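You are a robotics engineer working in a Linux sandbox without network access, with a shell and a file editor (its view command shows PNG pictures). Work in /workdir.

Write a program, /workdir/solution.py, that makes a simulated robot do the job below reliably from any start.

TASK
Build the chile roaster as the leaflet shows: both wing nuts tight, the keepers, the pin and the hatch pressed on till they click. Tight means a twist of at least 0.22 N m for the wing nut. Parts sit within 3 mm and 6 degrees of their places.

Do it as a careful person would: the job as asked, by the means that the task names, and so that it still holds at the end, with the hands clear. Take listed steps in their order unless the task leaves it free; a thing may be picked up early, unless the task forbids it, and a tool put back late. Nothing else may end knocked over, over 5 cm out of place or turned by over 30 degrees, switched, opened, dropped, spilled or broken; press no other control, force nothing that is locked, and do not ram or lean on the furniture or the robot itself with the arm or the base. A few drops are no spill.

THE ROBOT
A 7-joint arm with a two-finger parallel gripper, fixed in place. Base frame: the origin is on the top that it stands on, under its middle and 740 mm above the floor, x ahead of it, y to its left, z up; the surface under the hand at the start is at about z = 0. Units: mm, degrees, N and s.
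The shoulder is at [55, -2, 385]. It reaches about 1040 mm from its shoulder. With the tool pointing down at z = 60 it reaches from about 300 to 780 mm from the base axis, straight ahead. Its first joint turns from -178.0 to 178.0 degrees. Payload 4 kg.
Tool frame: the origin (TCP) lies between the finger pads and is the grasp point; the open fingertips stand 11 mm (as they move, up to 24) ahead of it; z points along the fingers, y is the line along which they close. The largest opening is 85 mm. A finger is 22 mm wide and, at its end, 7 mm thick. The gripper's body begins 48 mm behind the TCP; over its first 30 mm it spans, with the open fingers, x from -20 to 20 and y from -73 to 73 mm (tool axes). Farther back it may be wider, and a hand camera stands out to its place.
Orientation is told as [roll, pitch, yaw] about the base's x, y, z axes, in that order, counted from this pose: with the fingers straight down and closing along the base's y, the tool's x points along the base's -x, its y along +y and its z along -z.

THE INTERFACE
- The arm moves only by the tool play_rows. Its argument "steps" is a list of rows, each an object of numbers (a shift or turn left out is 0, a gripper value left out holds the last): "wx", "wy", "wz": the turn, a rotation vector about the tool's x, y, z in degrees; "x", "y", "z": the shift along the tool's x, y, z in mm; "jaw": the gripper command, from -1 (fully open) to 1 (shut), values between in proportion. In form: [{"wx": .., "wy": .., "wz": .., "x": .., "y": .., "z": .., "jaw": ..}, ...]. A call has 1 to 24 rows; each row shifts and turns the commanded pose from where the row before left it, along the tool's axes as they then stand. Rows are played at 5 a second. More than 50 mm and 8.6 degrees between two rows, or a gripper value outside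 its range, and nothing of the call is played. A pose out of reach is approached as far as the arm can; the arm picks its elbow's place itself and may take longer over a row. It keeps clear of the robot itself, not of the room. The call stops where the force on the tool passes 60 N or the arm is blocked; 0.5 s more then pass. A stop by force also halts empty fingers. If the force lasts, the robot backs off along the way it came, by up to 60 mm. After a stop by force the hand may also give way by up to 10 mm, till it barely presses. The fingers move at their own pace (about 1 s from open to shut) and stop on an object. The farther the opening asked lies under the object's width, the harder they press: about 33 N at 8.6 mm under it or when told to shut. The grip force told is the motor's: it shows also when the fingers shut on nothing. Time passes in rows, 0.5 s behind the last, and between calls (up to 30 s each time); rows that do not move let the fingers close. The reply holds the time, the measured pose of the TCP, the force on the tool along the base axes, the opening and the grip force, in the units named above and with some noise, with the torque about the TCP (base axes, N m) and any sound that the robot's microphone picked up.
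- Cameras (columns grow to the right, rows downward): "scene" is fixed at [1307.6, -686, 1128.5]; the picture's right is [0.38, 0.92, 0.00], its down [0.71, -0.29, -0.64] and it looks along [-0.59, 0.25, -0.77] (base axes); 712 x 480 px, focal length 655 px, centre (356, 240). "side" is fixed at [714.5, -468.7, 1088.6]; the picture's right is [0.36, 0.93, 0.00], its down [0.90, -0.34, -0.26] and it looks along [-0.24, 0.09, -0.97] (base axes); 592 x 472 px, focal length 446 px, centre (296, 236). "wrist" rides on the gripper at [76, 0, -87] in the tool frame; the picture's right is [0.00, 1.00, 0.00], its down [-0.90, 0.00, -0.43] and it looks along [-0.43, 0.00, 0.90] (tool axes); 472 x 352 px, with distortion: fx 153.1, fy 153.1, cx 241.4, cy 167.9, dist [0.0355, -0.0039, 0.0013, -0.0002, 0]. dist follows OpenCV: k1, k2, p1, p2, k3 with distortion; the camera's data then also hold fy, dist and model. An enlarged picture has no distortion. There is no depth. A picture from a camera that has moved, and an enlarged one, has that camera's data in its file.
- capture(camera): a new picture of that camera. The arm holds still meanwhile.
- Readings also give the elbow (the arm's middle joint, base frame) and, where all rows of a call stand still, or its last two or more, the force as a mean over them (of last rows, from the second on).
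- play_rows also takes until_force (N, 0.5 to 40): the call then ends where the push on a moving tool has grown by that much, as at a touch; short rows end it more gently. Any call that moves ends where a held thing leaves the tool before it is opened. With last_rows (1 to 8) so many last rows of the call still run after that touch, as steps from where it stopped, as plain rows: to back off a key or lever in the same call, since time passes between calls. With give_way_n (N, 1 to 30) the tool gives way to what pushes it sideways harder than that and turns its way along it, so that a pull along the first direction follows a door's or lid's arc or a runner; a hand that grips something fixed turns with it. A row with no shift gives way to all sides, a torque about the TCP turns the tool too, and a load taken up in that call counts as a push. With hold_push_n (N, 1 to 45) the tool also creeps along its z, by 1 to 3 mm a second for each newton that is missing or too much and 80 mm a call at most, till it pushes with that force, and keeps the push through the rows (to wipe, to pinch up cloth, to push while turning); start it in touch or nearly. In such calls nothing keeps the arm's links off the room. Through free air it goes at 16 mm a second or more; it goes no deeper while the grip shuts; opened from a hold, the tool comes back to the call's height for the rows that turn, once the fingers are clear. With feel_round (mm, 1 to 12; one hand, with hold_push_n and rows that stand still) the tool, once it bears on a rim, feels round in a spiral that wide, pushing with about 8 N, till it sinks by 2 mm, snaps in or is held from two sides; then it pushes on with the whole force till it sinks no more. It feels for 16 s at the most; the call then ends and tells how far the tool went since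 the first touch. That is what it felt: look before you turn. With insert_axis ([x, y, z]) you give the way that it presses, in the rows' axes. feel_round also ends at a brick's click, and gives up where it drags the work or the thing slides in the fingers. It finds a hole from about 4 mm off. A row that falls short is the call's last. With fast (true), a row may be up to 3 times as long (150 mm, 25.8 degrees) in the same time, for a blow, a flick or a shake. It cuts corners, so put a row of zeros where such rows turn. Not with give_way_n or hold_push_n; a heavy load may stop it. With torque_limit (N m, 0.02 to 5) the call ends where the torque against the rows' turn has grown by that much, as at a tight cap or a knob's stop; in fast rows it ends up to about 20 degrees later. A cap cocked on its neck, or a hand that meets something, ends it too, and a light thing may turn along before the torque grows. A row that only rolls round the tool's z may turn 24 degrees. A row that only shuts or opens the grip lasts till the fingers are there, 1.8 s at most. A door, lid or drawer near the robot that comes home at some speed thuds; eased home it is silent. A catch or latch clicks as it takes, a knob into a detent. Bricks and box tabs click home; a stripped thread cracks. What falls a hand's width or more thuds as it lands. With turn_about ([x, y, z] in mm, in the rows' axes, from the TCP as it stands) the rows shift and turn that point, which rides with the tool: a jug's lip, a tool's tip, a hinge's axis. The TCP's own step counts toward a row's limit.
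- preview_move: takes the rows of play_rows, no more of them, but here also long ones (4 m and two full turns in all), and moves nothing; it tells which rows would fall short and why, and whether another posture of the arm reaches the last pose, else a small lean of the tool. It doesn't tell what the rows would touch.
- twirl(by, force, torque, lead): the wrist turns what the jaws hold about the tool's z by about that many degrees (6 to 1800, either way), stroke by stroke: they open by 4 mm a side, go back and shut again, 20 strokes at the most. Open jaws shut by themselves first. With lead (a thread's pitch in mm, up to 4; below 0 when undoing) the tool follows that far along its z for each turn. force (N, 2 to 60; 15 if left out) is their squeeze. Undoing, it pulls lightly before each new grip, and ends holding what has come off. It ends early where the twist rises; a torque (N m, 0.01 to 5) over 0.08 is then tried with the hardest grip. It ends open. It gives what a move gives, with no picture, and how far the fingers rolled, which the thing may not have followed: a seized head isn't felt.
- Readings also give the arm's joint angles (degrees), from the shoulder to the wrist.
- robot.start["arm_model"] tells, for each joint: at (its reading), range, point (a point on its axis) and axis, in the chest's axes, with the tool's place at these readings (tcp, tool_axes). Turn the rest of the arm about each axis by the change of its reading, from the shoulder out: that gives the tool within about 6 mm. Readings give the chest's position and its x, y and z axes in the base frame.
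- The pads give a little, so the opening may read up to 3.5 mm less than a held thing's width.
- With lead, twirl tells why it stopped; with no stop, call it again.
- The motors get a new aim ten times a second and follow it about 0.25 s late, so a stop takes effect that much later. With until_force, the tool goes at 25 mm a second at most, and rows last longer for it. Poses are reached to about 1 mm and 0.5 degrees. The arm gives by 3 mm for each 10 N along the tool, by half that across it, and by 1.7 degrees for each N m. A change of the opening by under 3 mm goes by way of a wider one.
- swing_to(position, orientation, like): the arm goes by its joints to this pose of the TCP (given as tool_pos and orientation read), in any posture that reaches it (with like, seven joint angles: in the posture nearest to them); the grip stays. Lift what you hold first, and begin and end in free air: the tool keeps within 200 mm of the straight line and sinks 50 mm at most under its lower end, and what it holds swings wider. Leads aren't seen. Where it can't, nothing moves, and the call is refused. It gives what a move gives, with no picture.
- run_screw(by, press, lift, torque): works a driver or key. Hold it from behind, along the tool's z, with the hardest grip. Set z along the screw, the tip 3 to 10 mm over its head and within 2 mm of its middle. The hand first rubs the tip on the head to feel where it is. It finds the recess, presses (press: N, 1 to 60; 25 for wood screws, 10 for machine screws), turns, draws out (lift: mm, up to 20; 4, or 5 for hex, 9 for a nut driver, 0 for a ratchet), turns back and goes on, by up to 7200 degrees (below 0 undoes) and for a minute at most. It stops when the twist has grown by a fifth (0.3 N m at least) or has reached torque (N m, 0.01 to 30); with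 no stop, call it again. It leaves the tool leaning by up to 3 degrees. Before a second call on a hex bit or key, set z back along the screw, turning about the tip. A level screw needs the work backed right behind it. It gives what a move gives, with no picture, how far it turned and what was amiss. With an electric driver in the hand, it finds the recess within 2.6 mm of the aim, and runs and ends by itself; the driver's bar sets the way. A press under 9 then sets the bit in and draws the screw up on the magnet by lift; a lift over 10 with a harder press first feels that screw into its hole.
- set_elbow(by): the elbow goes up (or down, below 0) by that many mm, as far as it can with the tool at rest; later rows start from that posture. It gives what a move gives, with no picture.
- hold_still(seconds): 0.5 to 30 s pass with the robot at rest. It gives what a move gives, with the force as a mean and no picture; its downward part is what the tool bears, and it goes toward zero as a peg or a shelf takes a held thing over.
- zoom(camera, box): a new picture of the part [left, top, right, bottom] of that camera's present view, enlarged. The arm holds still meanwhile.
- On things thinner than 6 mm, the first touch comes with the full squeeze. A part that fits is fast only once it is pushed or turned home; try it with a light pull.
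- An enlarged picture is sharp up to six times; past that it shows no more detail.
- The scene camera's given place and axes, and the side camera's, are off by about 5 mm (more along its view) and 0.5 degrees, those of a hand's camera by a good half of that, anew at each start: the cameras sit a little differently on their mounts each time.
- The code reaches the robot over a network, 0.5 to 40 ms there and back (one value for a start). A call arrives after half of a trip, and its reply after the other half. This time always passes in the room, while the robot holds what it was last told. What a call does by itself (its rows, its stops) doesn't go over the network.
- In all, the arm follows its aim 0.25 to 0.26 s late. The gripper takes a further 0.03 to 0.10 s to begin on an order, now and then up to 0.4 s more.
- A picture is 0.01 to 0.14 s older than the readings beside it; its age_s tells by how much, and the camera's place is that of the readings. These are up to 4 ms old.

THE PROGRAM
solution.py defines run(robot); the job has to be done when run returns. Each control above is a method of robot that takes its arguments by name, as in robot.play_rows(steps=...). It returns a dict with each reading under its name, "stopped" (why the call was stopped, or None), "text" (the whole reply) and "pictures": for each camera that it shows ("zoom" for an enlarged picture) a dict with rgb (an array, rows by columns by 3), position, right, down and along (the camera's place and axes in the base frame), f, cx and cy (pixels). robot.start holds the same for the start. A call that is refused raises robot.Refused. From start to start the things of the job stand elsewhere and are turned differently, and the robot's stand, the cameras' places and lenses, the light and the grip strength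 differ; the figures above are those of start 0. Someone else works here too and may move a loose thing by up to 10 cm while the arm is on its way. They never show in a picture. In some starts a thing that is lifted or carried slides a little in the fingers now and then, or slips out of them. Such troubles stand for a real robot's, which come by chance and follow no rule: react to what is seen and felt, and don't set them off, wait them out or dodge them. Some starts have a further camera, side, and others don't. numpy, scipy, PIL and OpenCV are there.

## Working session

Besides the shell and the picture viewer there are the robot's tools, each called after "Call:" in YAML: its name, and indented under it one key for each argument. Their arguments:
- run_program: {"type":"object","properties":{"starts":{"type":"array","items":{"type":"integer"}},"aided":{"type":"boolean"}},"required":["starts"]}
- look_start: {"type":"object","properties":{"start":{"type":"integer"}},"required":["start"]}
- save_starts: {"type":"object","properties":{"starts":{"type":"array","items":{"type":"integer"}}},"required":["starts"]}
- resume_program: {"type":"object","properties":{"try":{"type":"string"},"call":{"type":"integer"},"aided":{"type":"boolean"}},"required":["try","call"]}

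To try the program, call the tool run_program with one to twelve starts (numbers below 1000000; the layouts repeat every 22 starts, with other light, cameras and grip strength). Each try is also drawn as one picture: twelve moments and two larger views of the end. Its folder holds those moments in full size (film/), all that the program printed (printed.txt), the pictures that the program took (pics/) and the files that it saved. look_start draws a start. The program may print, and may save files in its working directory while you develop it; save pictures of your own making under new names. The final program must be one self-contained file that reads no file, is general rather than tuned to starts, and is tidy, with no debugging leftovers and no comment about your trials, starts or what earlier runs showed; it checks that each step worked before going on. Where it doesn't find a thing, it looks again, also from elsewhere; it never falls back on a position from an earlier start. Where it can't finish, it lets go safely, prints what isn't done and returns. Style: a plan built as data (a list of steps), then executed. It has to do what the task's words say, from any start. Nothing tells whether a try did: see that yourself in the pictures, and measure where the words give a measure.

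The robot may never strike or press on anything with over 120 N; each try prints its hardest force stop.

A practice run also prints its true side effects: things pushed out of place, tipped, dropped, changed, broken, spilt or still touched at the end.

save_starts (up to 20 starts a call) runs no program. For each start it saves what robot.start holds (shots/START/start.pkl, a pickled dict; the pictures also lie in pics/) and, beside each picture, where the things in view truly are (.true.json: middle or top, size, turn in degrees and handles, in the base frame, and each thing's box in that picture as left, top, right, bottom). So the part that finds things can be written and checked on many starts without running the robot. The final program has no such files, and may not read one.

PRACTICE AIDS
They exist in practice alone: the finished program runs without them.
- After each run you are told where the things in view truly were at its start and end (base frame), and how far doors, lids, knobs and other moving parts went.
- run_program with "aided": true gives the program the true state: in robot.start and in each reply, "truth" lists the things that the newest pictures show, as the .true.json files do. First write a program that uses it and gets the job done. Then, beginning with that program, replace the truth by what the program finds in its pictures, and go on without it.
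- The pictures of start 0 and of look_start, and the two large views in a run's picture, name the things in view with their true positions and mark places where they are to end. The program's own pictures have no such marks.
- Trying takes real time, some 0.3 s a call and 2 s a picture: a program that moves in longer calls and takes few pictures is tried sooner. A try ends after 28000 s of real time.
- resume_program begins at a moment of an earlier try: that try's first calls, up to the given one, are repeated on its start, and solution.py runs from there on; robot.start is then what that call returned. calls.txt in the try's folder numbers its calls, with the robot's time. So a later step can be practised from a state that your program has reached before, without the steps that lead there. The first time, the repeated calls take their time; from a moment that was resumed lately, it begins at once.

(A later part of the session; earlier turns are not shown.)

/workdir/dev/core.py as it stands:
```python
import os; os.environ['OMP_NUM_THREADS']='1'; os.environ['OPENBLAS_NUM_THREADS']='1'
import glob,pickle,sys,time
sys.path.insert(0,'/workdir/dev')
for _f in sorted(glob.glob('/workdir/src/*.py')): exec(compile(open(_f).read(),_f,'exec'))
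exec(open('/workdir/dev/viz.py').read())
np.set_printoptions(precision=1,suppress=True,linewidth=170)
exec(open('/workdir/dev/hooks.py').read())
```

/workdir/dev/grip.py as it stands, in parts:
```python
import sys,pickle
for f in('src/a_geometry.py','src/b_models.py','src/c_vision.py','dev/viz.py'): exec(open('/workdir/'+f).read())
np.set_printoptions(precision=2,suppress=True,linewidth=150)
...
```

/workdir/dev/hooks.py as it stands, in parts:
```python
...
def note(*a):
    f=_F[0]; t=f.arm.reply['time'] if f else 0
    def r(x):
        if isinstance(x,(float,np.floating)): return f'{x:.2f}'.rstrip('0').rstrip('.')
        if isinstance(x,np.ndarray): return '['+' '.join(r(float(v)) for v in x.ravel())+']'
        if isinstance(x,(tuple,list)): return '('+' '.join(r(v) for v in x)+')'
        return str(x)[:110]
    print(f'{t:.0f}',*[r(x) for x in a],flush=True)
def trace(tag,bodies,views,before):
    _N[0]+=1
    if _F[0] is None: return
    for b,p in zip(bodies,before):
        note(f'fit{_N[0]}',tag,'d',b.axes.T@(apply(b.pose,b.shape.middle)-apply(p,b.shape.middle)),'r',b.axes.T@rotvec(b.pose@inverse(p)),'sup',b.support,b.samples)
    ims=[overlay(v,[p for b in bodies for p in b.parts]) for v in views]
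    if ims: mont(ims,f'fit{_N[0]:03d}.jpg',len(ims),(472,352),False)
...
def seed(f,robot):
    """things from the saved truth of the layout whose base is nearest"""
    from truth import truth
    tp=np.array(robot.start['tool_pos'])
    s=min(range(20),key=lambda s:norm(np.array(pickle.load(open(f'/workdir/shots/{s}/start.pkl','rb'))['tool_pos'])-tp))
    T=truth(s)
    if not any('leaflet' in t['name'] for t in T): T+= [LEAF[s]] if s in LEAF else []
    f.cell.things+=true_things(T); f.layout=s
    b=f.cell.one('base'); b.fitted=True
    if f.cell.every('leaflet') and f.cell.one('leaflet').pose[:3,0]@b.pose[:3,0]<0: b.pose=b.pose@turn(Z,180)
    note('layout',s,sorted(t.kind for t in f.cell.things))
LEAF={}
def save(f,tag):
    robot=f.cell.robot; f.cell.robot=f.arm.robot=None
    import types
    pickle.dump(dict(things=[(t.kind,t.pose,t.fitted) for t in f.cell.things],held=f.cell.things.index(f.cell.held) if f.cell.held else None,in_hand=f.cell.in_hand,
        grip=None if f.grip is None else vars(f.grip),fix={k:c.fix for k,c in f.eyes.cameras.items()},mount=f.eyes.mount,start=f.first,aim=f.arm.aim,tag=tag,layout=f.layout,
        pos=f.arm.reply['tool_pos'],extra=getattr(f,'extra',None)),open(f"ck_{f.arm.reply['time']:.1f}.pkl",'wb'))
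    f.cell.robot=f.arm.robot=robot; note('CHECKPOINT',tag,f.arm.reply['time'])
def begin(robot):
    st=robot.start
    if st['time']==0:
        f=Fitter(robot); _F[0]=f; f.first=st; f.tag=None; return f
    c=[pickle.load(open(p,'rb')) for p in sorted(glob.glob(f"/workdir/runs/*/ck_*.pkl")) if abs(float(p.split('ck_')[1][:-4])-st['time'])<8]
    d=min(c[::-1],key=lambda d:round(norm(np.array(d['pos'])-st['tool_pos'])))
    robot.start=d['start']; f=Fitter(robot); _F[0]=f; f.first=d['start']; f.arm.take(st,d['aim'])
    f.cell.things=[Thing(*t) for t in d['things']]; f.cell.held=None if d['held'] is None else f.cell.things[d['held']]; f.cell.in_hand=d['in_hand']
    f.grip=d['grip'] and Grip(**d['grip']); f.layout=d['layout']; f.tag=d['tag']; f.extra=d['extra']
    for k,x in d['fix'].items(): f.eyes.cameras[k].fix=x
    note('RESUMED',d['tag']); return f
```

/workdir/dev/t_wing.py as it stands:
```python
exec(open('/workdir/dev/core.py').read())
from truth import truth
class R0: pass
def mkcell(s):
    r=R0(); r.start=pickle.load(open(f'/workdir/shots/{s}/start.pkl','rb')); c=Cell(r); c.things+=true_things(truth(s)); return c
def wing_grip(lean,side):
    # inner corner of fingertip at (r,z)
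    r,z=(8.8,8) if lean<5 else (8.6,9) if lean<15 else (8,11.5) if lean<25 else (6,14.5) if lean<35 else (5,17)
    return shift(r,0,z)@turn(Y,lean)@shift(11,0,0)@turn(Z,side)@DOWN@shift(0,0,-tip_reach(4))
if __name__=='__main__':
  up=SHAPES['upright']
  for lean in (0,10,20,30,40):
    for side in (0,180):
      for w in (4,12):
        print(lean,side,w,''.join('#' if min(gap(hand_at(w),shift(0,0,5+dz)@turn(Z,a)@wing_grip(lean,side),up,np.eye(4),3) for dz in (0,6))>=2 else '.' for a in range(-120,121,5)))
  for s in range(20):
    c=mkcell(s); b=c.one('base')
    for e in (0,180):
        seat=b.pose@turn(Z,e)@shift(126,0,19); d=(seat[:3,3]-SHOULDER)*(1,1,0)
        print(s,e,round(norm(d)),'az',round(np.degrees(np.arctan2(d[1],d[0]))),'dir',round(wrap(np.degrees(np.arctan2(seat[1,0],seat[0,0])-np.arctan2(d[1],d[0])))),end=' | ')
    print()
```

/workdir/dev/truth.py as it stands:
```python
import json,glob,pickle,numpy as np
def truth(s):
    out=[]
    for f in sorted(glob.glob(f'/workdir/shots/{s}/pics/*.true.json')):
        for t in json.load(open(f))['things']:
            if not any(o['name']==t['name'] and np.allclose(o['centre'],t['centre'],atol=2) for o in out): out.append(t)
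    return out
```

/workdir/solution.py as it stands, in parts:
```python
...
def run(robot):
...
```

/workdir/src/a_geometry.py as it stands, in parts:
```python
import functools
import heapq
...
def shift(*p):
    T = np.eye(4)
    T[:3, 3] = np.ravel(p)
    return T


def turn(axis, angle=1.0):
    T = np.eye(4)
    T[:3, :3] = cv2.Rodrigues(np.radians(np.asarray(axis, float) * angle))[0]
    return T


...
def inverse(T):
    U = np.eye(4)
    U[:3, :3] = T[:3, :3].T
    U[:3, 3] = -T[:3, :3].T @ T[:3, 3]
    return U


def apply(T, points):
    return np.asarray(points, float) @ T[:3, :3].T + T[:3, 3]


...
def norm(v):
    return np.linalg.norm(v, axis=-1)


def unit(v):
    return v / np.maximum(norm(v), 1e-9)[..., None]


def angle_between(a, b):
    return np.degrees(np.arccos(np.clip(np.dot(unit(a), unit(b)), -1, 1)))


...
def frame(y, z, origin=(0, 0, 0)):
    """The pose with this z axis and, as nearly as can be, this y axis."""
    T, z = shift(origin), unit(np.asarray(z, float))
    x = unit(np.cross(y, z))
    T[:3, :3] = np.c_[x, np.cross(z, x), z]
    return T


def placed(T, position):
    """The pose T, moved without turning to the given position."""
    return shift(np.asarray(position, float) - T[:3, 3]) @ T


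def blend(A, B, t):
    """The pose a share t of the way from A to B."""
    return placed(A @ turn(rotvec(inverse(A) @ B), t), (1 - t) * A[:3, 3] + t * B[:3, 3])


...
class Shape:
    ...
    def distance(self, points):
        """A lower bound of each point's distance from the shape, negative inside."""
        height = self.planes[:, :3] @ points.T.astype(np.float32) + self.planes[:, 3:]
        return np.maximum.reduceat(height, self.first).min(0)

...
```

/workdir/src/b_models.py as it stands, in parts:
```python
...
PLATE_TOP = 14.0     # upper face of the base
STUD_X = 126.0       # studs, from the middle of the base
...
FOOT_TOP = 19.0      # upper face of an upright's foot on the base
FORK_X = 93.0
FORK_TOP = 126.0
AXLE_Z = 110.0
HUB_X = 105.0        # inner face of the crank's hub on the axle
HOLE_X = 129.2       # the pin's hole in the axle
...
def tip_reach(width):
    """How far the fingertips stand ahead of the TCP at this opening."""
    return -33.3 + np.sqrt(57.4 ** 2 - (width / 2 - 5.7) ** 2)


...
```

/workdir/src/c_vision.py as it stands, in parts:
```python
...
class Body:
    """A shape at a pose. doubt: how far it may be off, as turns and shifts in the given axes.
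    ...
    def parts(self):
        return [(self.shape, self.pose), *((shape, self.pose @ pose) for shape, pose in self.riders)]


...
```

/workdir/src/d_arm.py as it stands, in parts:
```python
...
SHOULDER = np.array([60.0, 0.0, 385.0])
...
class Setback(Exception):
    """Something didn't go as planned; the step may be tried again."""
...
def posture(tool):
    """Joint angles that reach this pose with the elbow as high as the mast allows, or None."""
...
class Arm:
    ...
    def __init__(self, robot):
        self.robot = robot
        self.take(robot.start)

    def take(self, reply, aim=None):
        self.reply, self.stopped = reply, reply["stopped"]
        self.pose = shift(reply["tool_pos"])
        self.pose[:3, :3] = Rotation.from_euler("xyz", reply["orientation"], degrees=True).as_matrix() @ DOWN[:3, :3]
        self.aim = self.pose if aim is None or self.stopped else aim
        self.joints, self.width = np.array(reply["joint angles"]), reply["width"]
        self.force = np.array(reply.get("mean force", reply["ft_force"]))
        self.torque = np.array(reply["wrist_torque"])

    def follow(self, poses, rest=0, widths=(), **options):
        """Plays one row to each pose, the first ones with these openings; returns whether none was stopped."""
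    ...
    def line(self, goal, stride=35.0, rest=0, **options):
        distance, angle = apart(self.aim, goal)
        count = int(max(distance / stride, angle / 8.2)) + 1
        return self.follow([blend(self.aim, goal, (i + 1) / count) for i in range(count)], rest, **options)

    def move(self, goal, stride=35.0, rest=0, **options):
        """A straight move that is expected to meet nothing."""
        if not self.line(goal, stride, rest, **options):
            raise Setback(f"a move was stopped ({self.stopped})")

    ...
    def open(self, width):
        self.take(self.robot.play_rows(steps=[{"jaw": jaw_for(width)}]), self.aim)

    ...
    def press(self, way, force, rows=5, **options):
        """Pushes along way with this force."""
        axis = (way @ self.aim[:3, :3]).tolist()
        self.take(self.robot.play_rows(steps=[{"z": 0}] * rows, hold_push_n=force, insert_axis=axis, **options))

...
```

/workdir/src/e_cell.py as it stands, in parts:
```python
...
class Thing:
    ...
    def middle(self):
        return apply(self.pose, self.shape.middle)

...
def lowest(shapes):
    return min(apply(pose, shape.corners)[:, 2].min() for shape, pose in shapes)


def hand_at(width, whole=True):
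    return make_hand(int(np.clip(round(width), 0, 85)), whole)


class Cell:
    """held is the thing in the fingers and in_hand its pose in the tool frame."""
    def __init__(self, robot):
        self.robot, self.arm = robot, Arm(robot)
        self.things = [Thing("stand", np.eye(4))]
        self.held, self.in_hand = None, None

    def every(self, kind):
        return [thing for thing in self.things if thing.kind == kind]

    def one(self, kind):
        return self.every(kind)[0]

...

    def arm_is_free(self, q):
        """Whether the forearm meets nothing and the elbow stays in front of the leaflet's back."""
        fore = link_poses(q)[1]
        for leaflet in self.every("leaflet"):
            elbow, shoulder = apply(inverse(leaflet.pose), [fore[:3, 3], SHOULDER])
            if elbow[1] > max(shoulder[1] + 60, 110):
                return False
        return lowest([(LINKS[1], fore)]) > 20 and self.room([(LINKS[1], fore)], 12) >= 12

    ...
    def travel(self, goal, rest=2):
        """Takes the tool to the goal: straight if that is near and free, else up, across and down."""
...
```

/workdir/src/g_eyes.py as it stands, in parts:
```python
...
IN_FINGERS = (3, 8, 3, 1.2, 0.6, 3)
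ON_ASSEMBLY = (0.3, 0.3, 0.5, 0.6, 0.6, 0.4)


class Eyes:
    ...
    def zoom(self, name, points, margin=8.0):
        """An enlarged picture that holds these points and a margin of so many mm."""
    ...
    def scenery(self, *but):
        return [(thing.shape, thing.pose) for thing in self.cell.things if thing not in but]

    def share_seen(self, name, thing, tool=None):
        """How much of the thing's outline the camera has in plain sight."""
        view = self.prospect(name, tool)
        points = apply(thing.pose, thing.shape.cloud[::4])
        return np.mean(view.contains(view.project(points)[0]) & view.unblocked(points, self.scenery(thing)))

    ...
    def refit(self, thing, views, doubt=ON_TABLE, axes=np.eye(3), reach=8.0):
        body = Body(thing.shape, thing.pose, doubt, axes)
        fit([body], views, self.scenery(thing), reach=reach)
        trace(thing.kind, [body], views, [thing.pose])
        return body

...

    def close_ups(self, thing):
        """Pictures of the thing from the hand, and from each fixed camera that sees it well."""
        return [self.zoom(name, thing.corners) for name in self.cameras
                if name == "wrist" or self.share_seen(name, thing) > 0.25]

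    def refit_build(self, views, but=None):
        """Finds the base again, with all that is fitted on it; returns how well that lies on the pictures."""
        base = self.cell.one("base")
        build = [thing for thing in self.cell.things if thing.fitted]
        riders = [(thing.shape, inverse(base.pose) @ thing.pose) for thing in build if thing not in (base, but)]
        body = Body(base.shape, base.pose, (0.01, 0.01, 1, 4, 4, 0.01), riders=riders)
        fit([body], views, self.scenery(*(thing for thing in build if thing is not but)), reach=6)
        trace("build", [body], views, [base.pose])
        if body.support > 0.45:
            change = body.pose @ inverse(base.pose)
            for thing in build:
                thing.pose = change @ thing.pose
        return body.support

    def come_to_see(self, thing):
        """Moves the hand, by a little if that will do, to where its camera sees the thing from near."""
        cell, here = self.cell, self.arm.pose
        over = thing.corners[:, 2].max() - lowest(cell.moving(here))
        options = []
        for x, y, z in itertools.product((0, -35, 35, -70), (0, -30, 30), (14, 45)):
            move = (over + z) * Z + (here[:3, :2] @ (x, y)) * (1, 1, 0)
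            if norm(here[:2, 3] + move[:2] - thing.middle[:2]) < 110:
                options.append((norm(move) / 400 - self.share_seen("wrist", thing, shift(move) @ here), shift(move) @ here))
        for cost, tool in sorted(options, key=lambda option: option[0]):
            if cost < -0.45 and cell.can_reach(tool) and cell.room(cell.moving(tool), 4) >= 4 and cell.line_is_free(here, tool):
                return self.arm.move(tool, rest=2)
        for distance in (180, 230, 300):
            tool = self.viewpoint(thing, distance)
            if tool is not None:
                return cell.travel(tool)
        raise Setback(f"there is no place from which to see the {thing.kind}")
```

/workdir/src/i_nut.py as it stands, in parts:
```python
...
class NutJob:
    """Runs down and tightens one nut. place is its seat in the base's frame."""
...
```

View /workdir/pics/m.png

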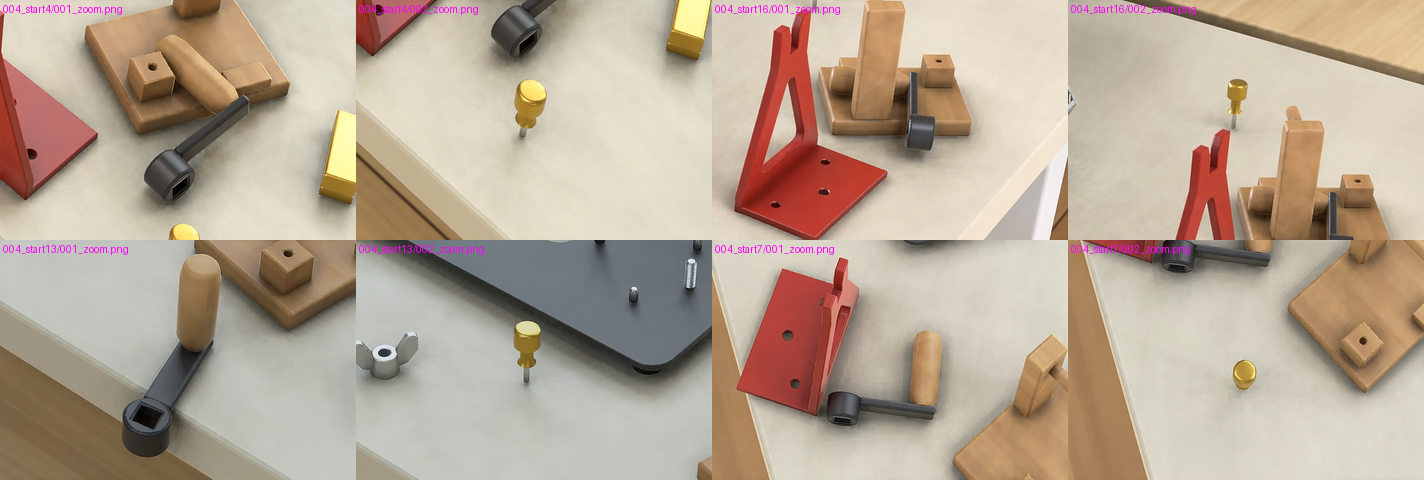

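```bash
cd /workdir
cat > src/f_grips.py <<'E'


# ----------------------------------------------------------------------------
# How parts rest and are gripped, and the search for grips that lead a part to its place.
# ----------------------------------------------------------------------------

STAND_OFF = 70.0     # the hand comes in along its fingers from this far
REGRIP_COST = 12.0


def resting(kind, down):
    """The pose over the origin of a part that lies on the face of its hull nearest to this direction."""
    shape = SHAPES[kind]
    faces = ConvexHull(shape.corners).equations[:, :3]
    down = faces[np.argmax(faces @ unit(np.array(down, float)))] if np.count_nonzero(down) > 1 else down
    pose = turn(unit(np.cross(down, -Z) + 1e-6 * X), angle_between(down, -Z)) @ shift(-shape.middle)
    return shift(0, 0, -lowest([(shape, pose)])) @ pose


def make_rests():
    """For each part, the firm poses that it may be put down in, and others that it may be found in."""
    faces = {
        "upright": ([-Z, -X, (0, 0.97, 0.25), (0, -0.97, 0.25)], [(0.9, 0, 0.45)]),
        "nut": ([-Z], [(0.3, 0.95, 0.1), (-0.3, 0.95, 0.1), Y, Z]),
        "spreader": ([-Z, Z, Y], []),
        "drum": ([-Z, Z, *((0, s * 0.87, t * 0.5) for s in (-1, 1) for t in (-1, 1))], []),
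        "keeper": ([-Z, Z, X], [Y]),
        "crank": ([(0.02, 1, -0.04), (0.02, -1, -0.04)], [-Z, -X]),
        "pin": ([X], [-Z, Z]),
        "hatch": ([-Z], [(0, 0.8, 0.6), (0.4, 0, 0.9)]),
        "base": ([-Z], []), "holder": ([-Z], []), "leaflet": ([-Z], []),
    }
    return [{kind: [resting(kind, down) for down in groups[i]] for kind, groups in faces.items()} for i in (0, 1)]


FIRM_RESTS, OTHER_RESTS = make_rests()


@dataclass(eq=False)
class Grip:
    """pose: the tool in the part's frame. Only a grip that is exact serves to fit the part."""
    pose: np.ndarray
    width: float
    spare: float
    cost: float
    exact: bool


def grips(centre, across, toward, width, depths, leans=range(-165, 181, 15), sides=(0,), spare=(22, 10), cost=0.0, exact=True):
    """Grips that close along across, with the fingertips each of the depths past the centre."""
    for sign, lean, side, (i, depth), (j, extra) in itertools.product((1, -1), leans, sides, enumerate(depths), enumerate(spare)):
        pose = frame(sign * across, apply(turn(across, lean), toward), centre) @ shift(side, 0, depth - tip_reach(width))
        yield Grip(pose, width, min(extra, 85 - width), cost + 0.6 * i + 0.8 * j + abs(side) / 8, exact)


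def round_grips(centre, axis, width, depths, **options):
    """The grips across a round piece, from all sides."""
    first = np.cross(axis, Y)
    return [grip for angle in range(0, 180, 30) for grip in grips(centre, apply(turn(axis, angle), first), -axis, width, depths, **options)]


def make_grips():
    edgewise = (0, -7, 7)
    return {
        "upright": [*grips((-33, 0, 85), X, -Z, 5.8, (14,), spare=(30, 14)),
                    *grips((-33, 0, 100), Y, -Z, 33.8, (10, 1), cost=2, exact=False),
                    *grips((6, 0, 2.4), Z, -X, 4.8, (12,), range(-60, 61, 15), exact=False),
                    *(grip for s in (-1, 1) for grip in grips((-2, s * 30, 2.4), Z, -s * Y, 4.8, (10,), range(-90, 91, 15), exact=False))],
        "nut": [*grips((0, 0, 8), Y, -Z, 14, (5, 1, -3), range(-60, 61, 15)),
                *grips((0, 0, 16), X, -Z, 35.6, (10, 4), sides=edgewise, cost=0.5)],
        "spreader": [grip for x in (0, -16, 16) for grip in grips((x, 0, 9), Y, -Z, 53.8, (6, 2, -2), cost=abs(x) / 30)]
        + [grip for s in (-1, 1) for grip in grips((0, s * 16, 8), Z, -s * Y, 16, (6,), range(-60, 61, 15), exact=False)],
        "drum": [grip for s in (-1, 1) for grip in grips((s * 58.7, 0, 45.7), X, -Z, 12.6, (26, 16), range(-20, 21, 10), spare=(20, 10))]
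        + [grip for s in (-1, 1) for grip in round_grips((s * 78, 0, 0), X, 15.8, (9,), leans=(-90, 90), cost=3, exact=False)],
        "keeper": [*grips((0, 0, 10), Y, -Z, 43.4, (7, 3), sides=edgewise),
                   *grips((0, 0, 10), X, -Z, 15.2, (7, 3), sides=edgewise, cost=0.5),
                   *grips((0, 0, 8.5), Z, X, 17, (5,), exact=False)],
        "crank": [*round_grips((10, 0, 0), X, 22.2, (8, 4), leans=(-90, -75, -60, -45, 45, 60, 75, 90)),
                  *round_grips((38, 0, -50), X, 18.4, (7, 3), leans=range(-105, 106, 15), cost=1),
                  *round_grips((54, 0, -50), X, 18.4, (10, 5), leans=range(-60, 61, 15), cost=1.5)],
        "pin": round_grips((0, 0, 31), Z, 13.8, (7, 3.5), sides=edgewise),
        "hatch": round_grips((0, 0, 22), Z, 20, (10, 6, 2), leans=range(-75, 76, 15))
        + [*grips((0, 0, 7), Y, -Z, 47.4, (5,), sides=(0, -20, 20), cost=2, exact=False)],
    }


GRIPS = make_grips()


@dataclass(eq=False)
class Station:
    """A part's place in its host's frame, the direction that it comes in along, and how far it goes in."""
    host: Thing
    place: np.ndarray
    along: np.ndarray = field(default_factory=lambda: -Z)
    stroke: float = 25.0
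    cost: float = 0.0

    @property
    def pose(self):
        return self.host.pose @ self.place

    @property
    def way(self):
        return self.host.pose[:3, :3] @ self.along


def awkwardness(cell, thing, station, grip):
    """How tight or strained it is to hold the thing at the station with this grip; None if it can't be."""
    tool = station.pose @ grip.pose
    shut, opened = hand_at(grip.width + 1), hand_at(grip.width + grip.spare)
    if lowest([(shut, tool), (opened, tool)]) < 1.4:
        return None
    back, lifted = tool @ shift(0, 0, -STAND_OFF), shift(-station.way * (station.stroke + 15)) @ tool
    postures = [posture(pose) for pose in (tool, back, lifted)]
    if any(q is None or abs(q[6] - postures[0][6]) > 70 for q in postures):
        return None
    if grip.width != 12.6 and gap(shut, grip.pose, thing.shape, np.eye(4), 1) < -0.2:
        return None
    shapes = [(opened, blend(tool, back, t)) for t in (0, 0.25, 0.5, 1)] + [(shut, blend(tool, lifted, t)) for t in (0, 0.5, 1)]
    room = cell.room(shapes, 10, [thing])
    if room < 1.5 or not all(cell.arm_is_free(q) for q in postures[:2]):
        return None
    q = postures[0]
    return (10 - room) ** 2 / 25 + max(0, abs(q[6]) - 135) / 25 + max(0, 28 - q[3]) / 20 + abs(q[2]) / 50


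def find_route(cell, thing, start, stops, goals):
    """The easiest way from start to one of the goals: its cost, its first grip and the station that this leads to."""
    family = GRIPS[thing.kind]
    fingers = np.array([grip.pose[:3, 2] for grip in family])
    own = np.array([grip.cost for grip in family])
    order, queue, done = itertools.count(), [], set()

    @functools.cache
    def leaning(station):
        lean = np.degrees(np.arccos(np.clip(-fingers @ station.pose[2, :3], -1, 1)))
        return np.where(lean < (92 if station in goals else 66), (lean / 32) ** 2 + station.cost, np.inf)

    to_goal = np.where([grip.exact for grip in family], np.min([leaning(goal) for goal in goals], 0), np.inf)
    to_goal = np.minimum(to_goal, REGRIP_COST)

    def visit(cost, ahead, *rest):
        heapq.heappush(queue, (cost + ahead, next(order), cost, *rest))

    visit(0.0, 0.0, True, start, None, None, ())
    while queue:
        total, _, cost, checked, node, station, i, path = heapq.heappop(queue)
        if node in done:
            continue
        if not checked:
            extra = awkwardness(cell, thing, station, family[i])
            if extra is not None:
                visit(cost + extra, total - cost, True, node, station, i, path)
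            continue
        done.add(node)
        if node in goals:
            return (cost, *(*path, node)[1:3])
        if isinstance(node, Grip):
            for other in stops + goals * node.exact:
                if leaning(other)[i] < np.inf:
                    visit(cost + leaning(other)[i] + REGRIP_COST * (other not in goals), 0, False, other, other, i, (*path, node))
        else:
            for k in np.flatnonzero(leaning(node) < np.inf):
                visit(cost + leaning(node)[k] + own[k], to_goal[k], False, family[k], node, k, (*path, node))
    raise Setback(f"no grip leads the {thing.kind} to its place")
E
cat > dev/t_route.py <<'E'
exec(open('/workdir/dev/t_wing.py').read().split("if __name__")[0])
print({k:len(v) for k,v in GRIPS.items()})
for R in (FIRM_RESTS,OTHER_RESTS):
    for k,v in R.items(): print(k,[ (-(p[2,:3])).round(2).tolist() for p in v],[round(apply(p,SHAPES[k].middle)[2],1) for p in v])
E
python dev/t_route.py
```

```text
{'upright': 428, 'nut': 684, 'spreader': 936, 'drum': 176, 'keeper': 1248, 'crank': 1536, 'pin': 3456, 'hatch': 1080}
upright [[-0.0, -0.0, -1.0], [-1.0, -0.0, -0.0], [-0.0, 0.97, 0.25], [-0.0, -0.97, 0.25]] [np.float64(56.0), np.float64(28.0), np.float64(30.5), np.float64(30.5)]
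nut [[-0.0, -0.0, -1.0]] [np.float64(11.0)]
spreader [[-0.0, -0.0, -1.0], [-0.0, -0.0, 1.0], [-0.0, 1.0, -0.0]] [np.float64(8.0), np.float64(8.0), np.float64(26.9)]
drum [[-0.0, -0.0, -1.0], [-0.0, -0.0, 1.0], [-0.0, -0.87, -0.5], [-0.0, -0.87, 0.5], [-0.0, 0.87, -0.5], [-0.0, 0.87, 0.5]] [np.float64(45.6), np.float64(45.6), np.float64(45.6), np.float64(45.6), np.float64(45.6), np.float64(45.6)]
keeper [[-0.0, -0.0, -1.0], [-0.0, -0.0, 1.0], [1.0, -0.0, -0.0]] [np.float64(8.5), np.float64(8.5), np.float64(7.6)]
crank [[-0.0, 1.0, -0.04], [-0.0, -1.0, -0.04]] [np.float64(10.1), np.float64(10.1)]
pin [[1.0, -0.0, -0.0]] [np.float64(6.8)]
hatch [[-0.0, -0.0, -1.0]] [np.float64(15.0)]
base [[-0.0, -0.0, -1.0]] [np.float64(14.0)]
holder [[-0.0, -0.0, -1.0]] [np.float64(46.0)]
leaflet [[-0.0, -0.0, -1.0]] [np.float64(130.7)]
upright [[0.91, -0.0, 0.42]] [np.float64(3.6)]
nut [[0.31, 0.95, 0.02], [-0.31, 0.95, 0.02], [-0.0, 1.0, -0.0], [-0.0, -0.0, 1.0]] [np.float64(7.3), np.float64(7.3), np.float64(7.5), np.float64(11.0)]
spreader [] []
drum [] []
keeper [[-0.0, 1.0, -0.0]] [np.float64(21.7)]
crank [[-0.0, -0.0, -1.0], [-1.0, -0.0, -0.0]] [np.float64(35.0), np.float64(32.8)]
pin [[-0.0, -0.0, -1.0], [-0.0, -0.0, 1.0]] [np.float64(18.6), np.float64(18.6)]
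hatch [[-0.0, 0.79, 0.61], [0.4, -0.0, 0.92]] [np.float64(15.9), np.float64(17.2)]
base [] []
holder [] []
leaflet [] []
```

```bash
cd /workdir; cat > src/h_skills.py <<'E'


# ----------------------------------------------------------------------------
# Fetching a part and fitting it.
# ----------------------------------------------------------------------------

STIFFNESS = 3.3      # N per mm along the tool


class Fitter:
    """parts holds what is fitted so far, by name."""

    def __init__(self, robot):
        self.cell = Cell(robot)
        self.arm, self.eyes = self.cell.arm, Eyes(self.cell)
        self.grip, self.parts = None, {}

    def carry_on(self):
        self.cell.held.pose = self.arm.pose @ self.cell.in_hand

    def holds(self):
        return self.arm.width > max(1.0, self.grip.width - 5)

    def pick(self, thing, start, grip):
        cell, arm, eyes = self.cell, self.arm, self.eyes
        arm.open(grip.width + grip.spare)
        cell.travel(thing.pose @ grip.pose @ shift(0, 0, -STAND_OFF))
        eyes.confirm(thing)
        tool = thing.pose @ grip.pose
        arm.move(tool @ shift(0, 0, 12 - STAND_OFF))
        arm.move(tool, 5, rest=1, until_force=6)
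        arm.shut()
        note("gripped", arm.width, grip.width, (inverse(tool) @ arm.pose)[:3, 3], arm.force)
        self.grip = grip
        if not self.holds() or arm.width > grip.width + 3:
            raise Setback(f"the fingers missed the {thing.kind}")
        cell.held = thing
        cell.in_hand = shift(0, -(inverse(arm.pose) @ tool)[1, 3], 0) @ inverse(arm.pose) @ thing.pose
        arm.move(shift(-start.way * (start.stroke + 15)) @ arm.aim, 10, rest=3)
        note("lifted", arm.width, arm.force, arm.torque)

    def stops(self, thing):
        """Stations on the table where the thing may be put down to be gripped anew."""
        table = self.cell.one("stand")
        return [Station(table, shift(*spot, 0) @ turn(Z, yaw) @ rest, stroke=10, cost=cost)
                for cost, spot in self.cell.free_spots(thing) for rest in FIRM_RESTS[thing.kind] for yaw in range(0, 360, 45)]

    def fetch(self, kind, goals):
        """Takes the handiest loose part of this kind, with a grip that suits one of the goals; returns that goal."""
        cell = self.cell
        loose = [thing for thing in cell.every(kind) if not thing.fitted]
        for _ in range(4):
            routes = []
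            for thing in loose:
                start = Station(cell.one("stand"), thing.pose)
                with contextlib.suppress(Setback):
                    routes.append((*find_route(cell, thing, start, self.stops(thing), goals), thing, start))
            if not routes:
                break
            cost, grip, station, thing, start = min(routes, key=lambda route: route[0])
            note("route", kind, cost, "lean", angle_between((thing.pose @ grip.pose)[:3, 2], -Z), angle_between((station.pose @ grip.pose)[:3, 2], -Z), grip.width, grip.spare, station in goals)
            self.pick(thing, start, grip)
            if station in goals:
                return station
            self.put_down(station)
            loose = [thing]
        raise Setback(f"no grip leads the {kind} to its place")

    def tool_for(self, station, short=0.0):
        return shift(-station.way * short) @ station.pose @ inverse(self.cell.in_hand)

    def offset(self, station):
        """How far the held thing is short of the station, and beside the way there."""
        self.carry_on()
        miss = self.cell.held.pose[:3, 3] - station.pose[:3, 3]
        return -miss @ station.way, miss - station.way * (miss @ station.way)

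    def bring(self, station):
        """Takes the held thing to just short of where it goes in, by what the cameras see of both."""
        arm = self.arm
        self.cell.travel(self.tool_for(station, station.stroke + 12))
        self.carry_on()
        self.eyes.sight(station.host)
        arm.move(self.tool_for(station, station.stroke + 6), 5, rest=1)
        note("over", self.offset(station))
        for _ in range(2):
            arm.move(shift(station.way * 2 - 0.7 * self.offset(station)[1]) @ arm.aim, 5, rest=1)
            note("over", self.offset(station))

    def push(self, station, force, past=2.0):
        """Moves the held thing in until it meets this force; returns how far short it still is."""
        way = self.offset(station)[0] + past + force / STIFFNESS
        self.arm.line(shift(station.way * way) @ self.arm.aim, 2.5, until_force=force)
        note("pushed", force, self.offset(station), self.arm.force, self.arm.torque, self.arm.width, self.arm.stopped, self.arm.sounds)
        return self.offset(station)[0]

    def ease(self, way):
        """Backs off until the hand bears on nothing."""
        arm = self.arm
        for _ in range(3):
            arm.follow([arm.aim], rest=2)
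            load = (arm.idle - arm.force) @ way
            if load < 2.5:
                break
            arm.follow([shift(-way * load / STIFFNESS) @ arm.aim], rest=1)
        arm.aim = arm.pose

    def let_go(self):
        self.carry_on()
        self.arm.open(self.grip.width + self.grip.spare)
        self.cell.held = None
        self.arm.move(self.arm.pose @ shift(0, 0, -STAND_OFF), 15, rest=2)

    def put_down(self, station):
        thing = self.cell.held
        self.bring(station)
        self.push(station, 2.5, 6)
        self.ease(station.way)
        self.let_go()
        thing.pose = placed(thing.pose, (*thing.pose[:2, 3], station.pose[2, 3]))
        self.eyes.confirm(thing)

    def insert(self, station, click):
        arm = self.arm
        for _ in range(3):
            self.bring(station)
            arm.idle, arm.sounds = arm.force, []
            short = self.push(station, 4)
            if short > 3.5:
                arm.press(station.way, 9, feel_round=3)
                short = self.offset(station)[0]
                note("felt", self.offset(station), arm.force, arm.stopped, arm.sounds)
            if short <= 3.5:
                for force in (10, 20, 30) * click:
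                    if not arm.sounds:
                        self.push(station, force, 3)
                return self.ease(station.way)
            self.ease(station.way)
            arm.move(shift(-station.way * (station.stroke + 10 - self.offset(station)[0])) @ arm.aim, 5)
        raise Setback(f"the {self.cell.held.kind} doesn't go in")

    def mount(self, step):
        host = self.parts[step.host]
        goals = [Station(host, step.place @ turn(Z, angle), step.along, step.stroke) for angle in step.twins]
        station = self.fetch(step.kind, goals)
        thing = self.cell.held
        self.insert(station, step.click)
        self.let_go()
        thing.pose, thing.fitted, self.parts[step.name] = station.pose, True, thing
        self.eyes.inspect(thing)
E
cat > src/j_plan.py <<'E'


# ----------------------------------------------------------------------------
# The plan, in the leaflet's order. Left and right are as the leaflet shows them.
# ----------------------------------------------------------------------------


@dataclass(eq=False)
class Fit:
    """Puts a part at its place in the host's frame. twins: turns about its z that fit alike."""
    name: str
    kind: str
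    host: str
    place: np.ndarray
    stroke: float
    twins: tuple = (0,)
    along: np.ndarray = field(default_factory=lambda: -Z)
    click: bool = False

    def do(self, fitter):
        fitter.mount(self)


@dataclass(eq=False)
class Tighten:
    name: str
    nut: str
    host: str

    def do(self, fitter):
        NutJob(fitter, fitter.parts[self.nut], fitter.parts[self.host]).run()


ON_FOOT = shift(0, 0, FOOT_TOP - PLATE_TOP + THREAD) @ turn(Z, 10)
ON_FORK = shift(FORK_X - STUD_X, 0, KEEPER_Z - PLATE_TOP)
PLAN = [
    Fit("left upright", "upright", "base", turn(Z, 180) @ shift(STUD_X, 0, PLATE_TOP), 18),
    Fit("right upright", "upright", "base", shift(STUD_X, 0, PLATE_TOP), 18),
    Fit("left wing nut", "nut", "left upright", ON_FOOT, 8, (0, 180)),
    Tighten("tightening the left wing nut", "left wing nut", "left upright"),
    Fit("right wing nut", "nut", "right upright", ON_FOOT, 8, (0, 180)),
    Tighten("tightening the right wing nut", "right wing nut", "right upright"),
    Fit("flame spreader", "spreader", "base", shift(0, 0, PLATE_TOP), 12, (0, 180)),
    Fit("drum", "drum", "base", shift(0, 0, AXLE_Z), 25),
    Fit("left keeper", "keeper", "left upright", ON_FORK, 12, (0, 180), click=True),
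    Fit("right keeper", "keeper", "right upright", ON_FORK, 12, (0, 180), click=True),
    Fit("crank", "crank", "drum", shift(HUB_X, 0, 0), 35, along=-X),
    Fit("linch pin", "pin", "drum", shift(HOLE_X, 0, -9.9), 15, range(0, 360, 30), click=True),
    Fit("hatch", "hatch", "drum", shift(0, 0, 38.9), 8, (0, 180), click=True),
]
E
python - <<'E'
import re
def sub(path, a, b):
    s=open(path).read(); assert a in s,(path,a); open(path,'w').write(s.replace(a,b,1))
sub('src/a_geometry.py','import functools','import contextlib\nimport functools')
sub('src/b_models.py','AXLE_Z = 110.0','KEEPER_Z = 120.0     # lower face of a keeper on its fork\nAXLE_Z = 110.0')
sub('src/d_arm.py','''        self.robot = robot
        self.take(robot.start)
''','''        self.robot, self.sounds = robot, []
        self.take(robot.start)
        self.idle = self.force
''')
sub('src/d_arm.py','''        self.torque = np.array(reply["wrist_torque"])
''','''        self.torque = np.array(reply["wrist_torque"])
        self.sounds += [line for line in reply["text"].splitlines() if any(w in line for w in ("sound", "click", "thud", "crack"))]
''')
sub('src/e_cell.py','''    def arm_is_free(self, q):''','''    def free_spots(self, thing, count=3):
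        """Clear places on the table within easy reach, each with a cost."""
        grid = np.mgrid[-200:800:25, -700:700:25].reshape(2, -1).T
        grid = grid[(grid @ self.table[:, :2].T + self.table[:, 2]).max(1) < -10]
        points = np.c_[grid, np.full(len(grid), 12)]
        room = np.min([other.shape.distance(apply(inverse(other.pose), points)) for other in self.things if other is not thing], 0)
        room -= thing.shape.radius
        cost = np.where(room > 12, np.maximum(0, 70 - room) / 25 + ((norm(grid - SHOULDER[:2]) - 500) / 170) ** 2, np.inf)
        spots = []
        while len(spots) < count and cost.min() < np.inf:
            spots.append((cost.min(), grid[cost.argmin()]))
            cost[norm(grid - spots[-1][1]) < 120] = np.inf
        return spots

    def arm_is_free(self, q):''')
sub('src/e_cell.py','''        self.held, self.in_hand = None, None
''','''        self.held, self.in_hand, self.table = None, None, None
''')
s=open('src/g_eyes.py').read()
s=s.replace('''ON_ASSEMBLY = (0.3, 0.3, 0.5, 0.6, 0.6, 0.4)
''','''PLAY = {"upright": (0.1, 0.1, 0.4, 0.3, 0.3, 0.1), "drum": (10, 0.1, 0.2, 1.0, 0.5, 0.2)}
''')
a=s.index('    def refit_build'); b=s.index('    def come_to_see')
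s=s[:a]+'''    def build_body(self, *but):
        """The base with all that is fitted on it, as one body."""
        base = self.cell.one("base")
        riders = [(thing.shape, inverse(base.pose) @ thing.pose) for thing in self.cell.things
                  if thing.fitted and thing not in (base, *but)]
        return Body(base.shape, base.pose, (0.01, 0.01, 1, 4, 4, 0.01), riders=riders)

    def move_build(self, pose):
        change = pose @ inverse(self.cell.one("base").pose)
        for thing in self.cell.things:
            if thing.fitted:
                thing.pose = change @ thing.pose

    def refit_build(self, views, *but):
        """Finds the base again; returns how well it lies on the pictures."""
        body = self.build_body(*but)
        fit([body], views, self.scenery(*(thing for thing in self.cell.things if thing.fitted and thing not in but)), reach=6)
        trace("build", [body], views, [self.cell.one("base").pose])
        if body.support > 0.45:
            self.move_build(body.pose)
        return body.support

    def confirm(self, thing):
        """Finds the thing again from where the hand is."""
        body = self.refit(thing, [self.zoom("wrist", thing.corners)])
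        if body.support < 0.5:
            raise Setback(f"the {thing.kind} isn't where it was")
        thing.pose = body.pose

    def sight(self, host):
        """Finds the thing in the fingers, and what it goes on, in the same pictures."""
        cell, thing = self.cell, self.cell.held
        views = self.close_ups(thing, 25)
        if host.fitted:
            self.refit_build(views[-1:], *cell.every("drum"))
            build = self.build_body(*cell.every("drum"))
            build.doubt = (1e-3,) * 6
            fit([build], views[:-1], self.scenery(*(t for t in cell.things if t.fitted and t.kind != "drum")), [view.camera for view in views[:-1]], 3)
            if host.kind in PLAY:
                host.pose = self.refit(host, views, PLAY[host.kind], host.pose[:3, :3], 4).pose
        body = self.refit(thing, views, IN_FINGERS, self.arm.pose[:3, :3], 6)
        thing.pose, cell.in_hand = body.pose, inverse(self.arm.pose) @ body.pose

    def inspect(self, thing):
        views = self.close_ups(thing, 25)
        self.refit_build(views[-1:], thing, *self.cell.every("drum"))
        body = self.refit(thing, views, (10 if thing.kind == "drum" else 2, 2, 2, 2, 2, 2), thing.pose[:3, :3], 5)
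        if thing.kind == "drum":
            thing.pose = self.refit(thing, views, PLAY["drum"], thing.pose[:3, :3], 4).pose

'''+s[b:]
s=s.replace('''    def close_ups(self, thing):
        """Pictures of the thing from the hand, and from each fixed camera that sees it well."""
        return [self.zoom(name, thing.corners) for name in self.cameras
                if name == "wrist" or self.share_seen(name, thing) > 0.25]
''','''    def close_ups(self, thing, margin):
        """Pictures of the thing from each fixed camera that sees it well, and last from the hand."""
        names = [name for name in self.fixed if self.share_seen(name, thing) > 0.25]
        return [self.zoom(name, thing.corners, margin) for name in [*names, "wrist"]]
''')
open('src/g_eyes.py','w').write(s)
# hooks: parts and table
s=open('dev/hooks.py').read()
s=s.replace("    note('layout',s,","    f.parts['base']=b; f.cell.table=ConvexHull(np.vstack([t.middle[:2] for t in f.cell.things])).equations\n    note('layout',s,")
s=s.replace("extra=getattr(f,'extra',None))","extra=getattr(f,'extra',None),table=f.cell.table,parts={k:f.cell.things.index(t) for k,t in f.parts.items()})")
s=s.replace("    note('RESUMED'","    f.parts={k:f.cell.things[i] for k,i in d.get('parts',{}).items()}; f.cell.table=d.get('table')\n    note('RESUMED'")
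open('dev/hooks.py','w').write(s)
E
cat > dev/t_route.py <<'E'
exec(open('/workdir/dev/t_wing.py').read().split("if __name__")[0])
for s in map(int,sys.argv[1:]) if sys.argv[1:] else range(20):
    r=R0(); r.start=pickle.load(open(f'/workdir/shots/{s}/start.pkl','rb')); f=Fitter(r); _n=note; note=lambda *a:0; seed(f,r); note=_n; c=f.cell; out=[]; t0=time.time()
    for st in PLAN:
        if not isinstance(st,Fit): continue
        goals=[Station(f.parts[st.host],st.place@turn(Z,a),st.along,st.stroke) for a in st.twins]; R=[]; t1=time.time()
        loose=[t for t in c.every(st.kind) if not t.fitted]
        for t in loose:
            try: R.append((*find_route(c,t,Station(c.one('stand'),t.pose),f.stops(t),goals),t))
            except Setback: pass
        if not loose: out.append(st.kind+':?'); t=Thing(st.kind,np.eye(4)); c.things.append(t)
        elif not R: out.append(st.kind+':NONE'); t=loose[0]
        else:
            cost,g,sta,t=min(R,key=lambda r:r[0])
            out.append(f"{st.kind[:4]}:{cost:.0f}/{angle_between((t.pose@g.pose)[:3,2],-Z):.0f}/{angle_between((sta.pose@g.pose)[:3,2],-Z):.0f}{'' if sta in goals else 'R'}")
        if time.time()-t1>3: out[-1]+=f'({time.time()-t1:.0f}s)'
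        t.pose=goals[0].pose; t.fitted=True; f.parts[st.name]=t
    print(s,*out,f'{time.time()-t0:.0f}s',flush=True)
E
(timeout 500 python dev/t_route.py 0 1 2 3 4 5 6 7 8 9 > /tmp/r1.txt 2>&1 &  timeout 500 python dev/t_route.py 10 11 12 13 14 15 16 17 18 19 > /tmp/r2.txt 2>&1; wait); cat /tmp/r1.txt /tmp/r2.txt
```

```text
0 upri:0/0/0 upri:27/45/45R nut:1/0/0 nut:1/0/0 spre:1/0/0 drum:0/0/0 keep:1/0/0 keeper:NONE cran:2/0/0 pin:NONE hatc:1/0/0 12s
1 upri:0/0/0 upri:0/0/0 nut:1/0/0 nut:2/0/0 spreader:NONE drum:0/0/0 keep:1/0/0 keep:2/15/15 cran:2/15/15 pin:1/0/0(23s) hatc:1/0/0 32s
2 upri:0/0/0 upri:0/0/0 nut:2/0/0(5s) nut:4/0/0 spre:1/0/0 drum:0/0/0 keep:1/0/0 keep:1/0/0 cran:2/15/15 pin:NONE hatc:1/0/0 14s
3 upri:0/0/0 upri:4/45/45 nut:1/0/0 nut:1/0/0 spre:1/0/0 drum:0/0/0 keep:1/0/0 keep:1/0/0 cran:2/15/15 pin:1/0/0(19s) hatc:1/0/0 25s
4 upri:0/0/0 upri:0/0/0 nut:1/0/0 nut:1/0/0 spre:21/30/30R(4s) drum:0/0/0 keep:1/0/0 keep:2/15/15 crank:NONE(4s) pin:1/0/0(16s) hatc:2/15/15 29s
5 upri:0/0/0 upri:0/0/0 nut:1/0/0 nut:1/0/0 spre:25/45/45R drum:0/0/0 keep:1/0/0 keep:1/0/0 cran:2/15/15 pin:NONE hatc:1/0/0 9s
6 upri:0/0/0 upri:2/30/30 nut:1/0/0 nut:1/0/0 spre:2/15/15 drum:0/0/0 keep:2/0/0(3s) keep:3/0/0 cran:2/15/15 pin:1/0/0(24s) hatc:1/15/15 36s
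7 upri:0/0/0 upri:0/0/0 nut:1/0/0 nut:1/0/0 spre:1/0/0 drum:1/20/20 keep:1/0/0(5s) keep:17/30/30R(4s) crank:NONE(4s) pin:1/0/0(17s) hatc:1/0/0 37s
8 upri:0/0/0 upri:0/0/0 nut:1/0/0(5s) nut:14/0/0R(5s) spre:2/15/15 drum:0/0/0 keep:1/0/0 keep:1/0/0 cran:2/15/15 pin:1/0/0(14s) hatc:1/0/0 29s
9 upri:1/0/0 upri:5/45/45 nut:1/0/0 nut:2/0/0 spre:3/15/15 drum:0/0/0 keep:5/0/0(7s) keep:6/15/15(3s) cran:5/30/30 pin:4/15/15(3s) hatc:1/0/0 21s
10 upri:0/0/0 upri:0/15/15 nut:1/0/0 nut:1/0/0 spre:1/0/0 drum:0/0/0 keep:1/0/0 keep:1/0/0 cran:2/15/15 pin:1/15/15(5s) hatc:1/0/0 17s
11 upri:0/0/0 upri:1/15/15 nut:1/0/0 nut:5/15/15 spre:1/0/0 drum:0/0/0 keep:1/0/0 keep:1/0/0 crank:NONE pin:1/15/15(9s) hatc:1/0/0 20s
12 upri:0/0/0 upri:0/0/0 nut:1/0/0 nut:1/0/0 spre:21/30/30R(3s) drum:0/0/0 keep:3/15/15(3s) keep:5/15/15 cran:2/15/15 pin:1/0/0(11s) hatc:1/0/0 22s
13 upri:0/0/0 upri:0/0/0 nut:1/0/0 nut:1/0/0 spre:2/15/15 drum:1/10/10 keep:1/0/0 keep:1/0/0 crank:NONE(4s) pin:1/0/0(10s) hatc:2/15/15 20s
14 upri:0/0/0 upri:1/15/15 nut:1/0/0(4s) nut:3/0/0(4s) spreader:NONE drum:0/0/0 keep:1/0/0 keep:1/0/0 cran:2/15/15 pin:1/15/15(15s) hatc:1/0/0 27s
15 upri:0/0/0 upri:2/30/30 nut:1/0/0 nut:2/0/0 spre:1/0/0 drum:0/0/0 keep:1/0/0 keep:1/0/0 cran:2/15/15 pin:NONE hatc:2/15/15 6s
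16 upri:0/0/0 upri:0/0/0 nut:2/0/0(5s) nut:4/30/30 spre:1/0/0 drum:0/0/0 keep:1/0/0 keep:1/0/0 crank:NONE pin:1/15/15(10s) hatc:3/30/30 20s
17 upri:0/0/0 upri:0/0/0 nut:1/0/0 nut:3/0/0 spre:17/30/30R(4s) drum:0/0/0 keep:1/0/0(6s) keep:4/0/0(5s) crank:NONE(5s) pin:1/0/0(19s) hatc:1/15/15 46s
18 upri:0/0/0 upri:2/30/30 nut:1/0/0 nut:2/0/0 spre:2/15/15 drum:0/0/0 keep:1/0/0 keep:1/0/0 cran:2/15/15 pin:1/15/15(10s) hatc:1/0/0 18s
19 upri:0/0/0 upri:0/0/0 nut:1/0/0 nut:1/0/0 spre:3/15/15 drum:0/0/0 keep:1/0/0 keep:1/0/0 cran:2/0/0 pin:9/32/60 hatc:1/0/0 10s
```

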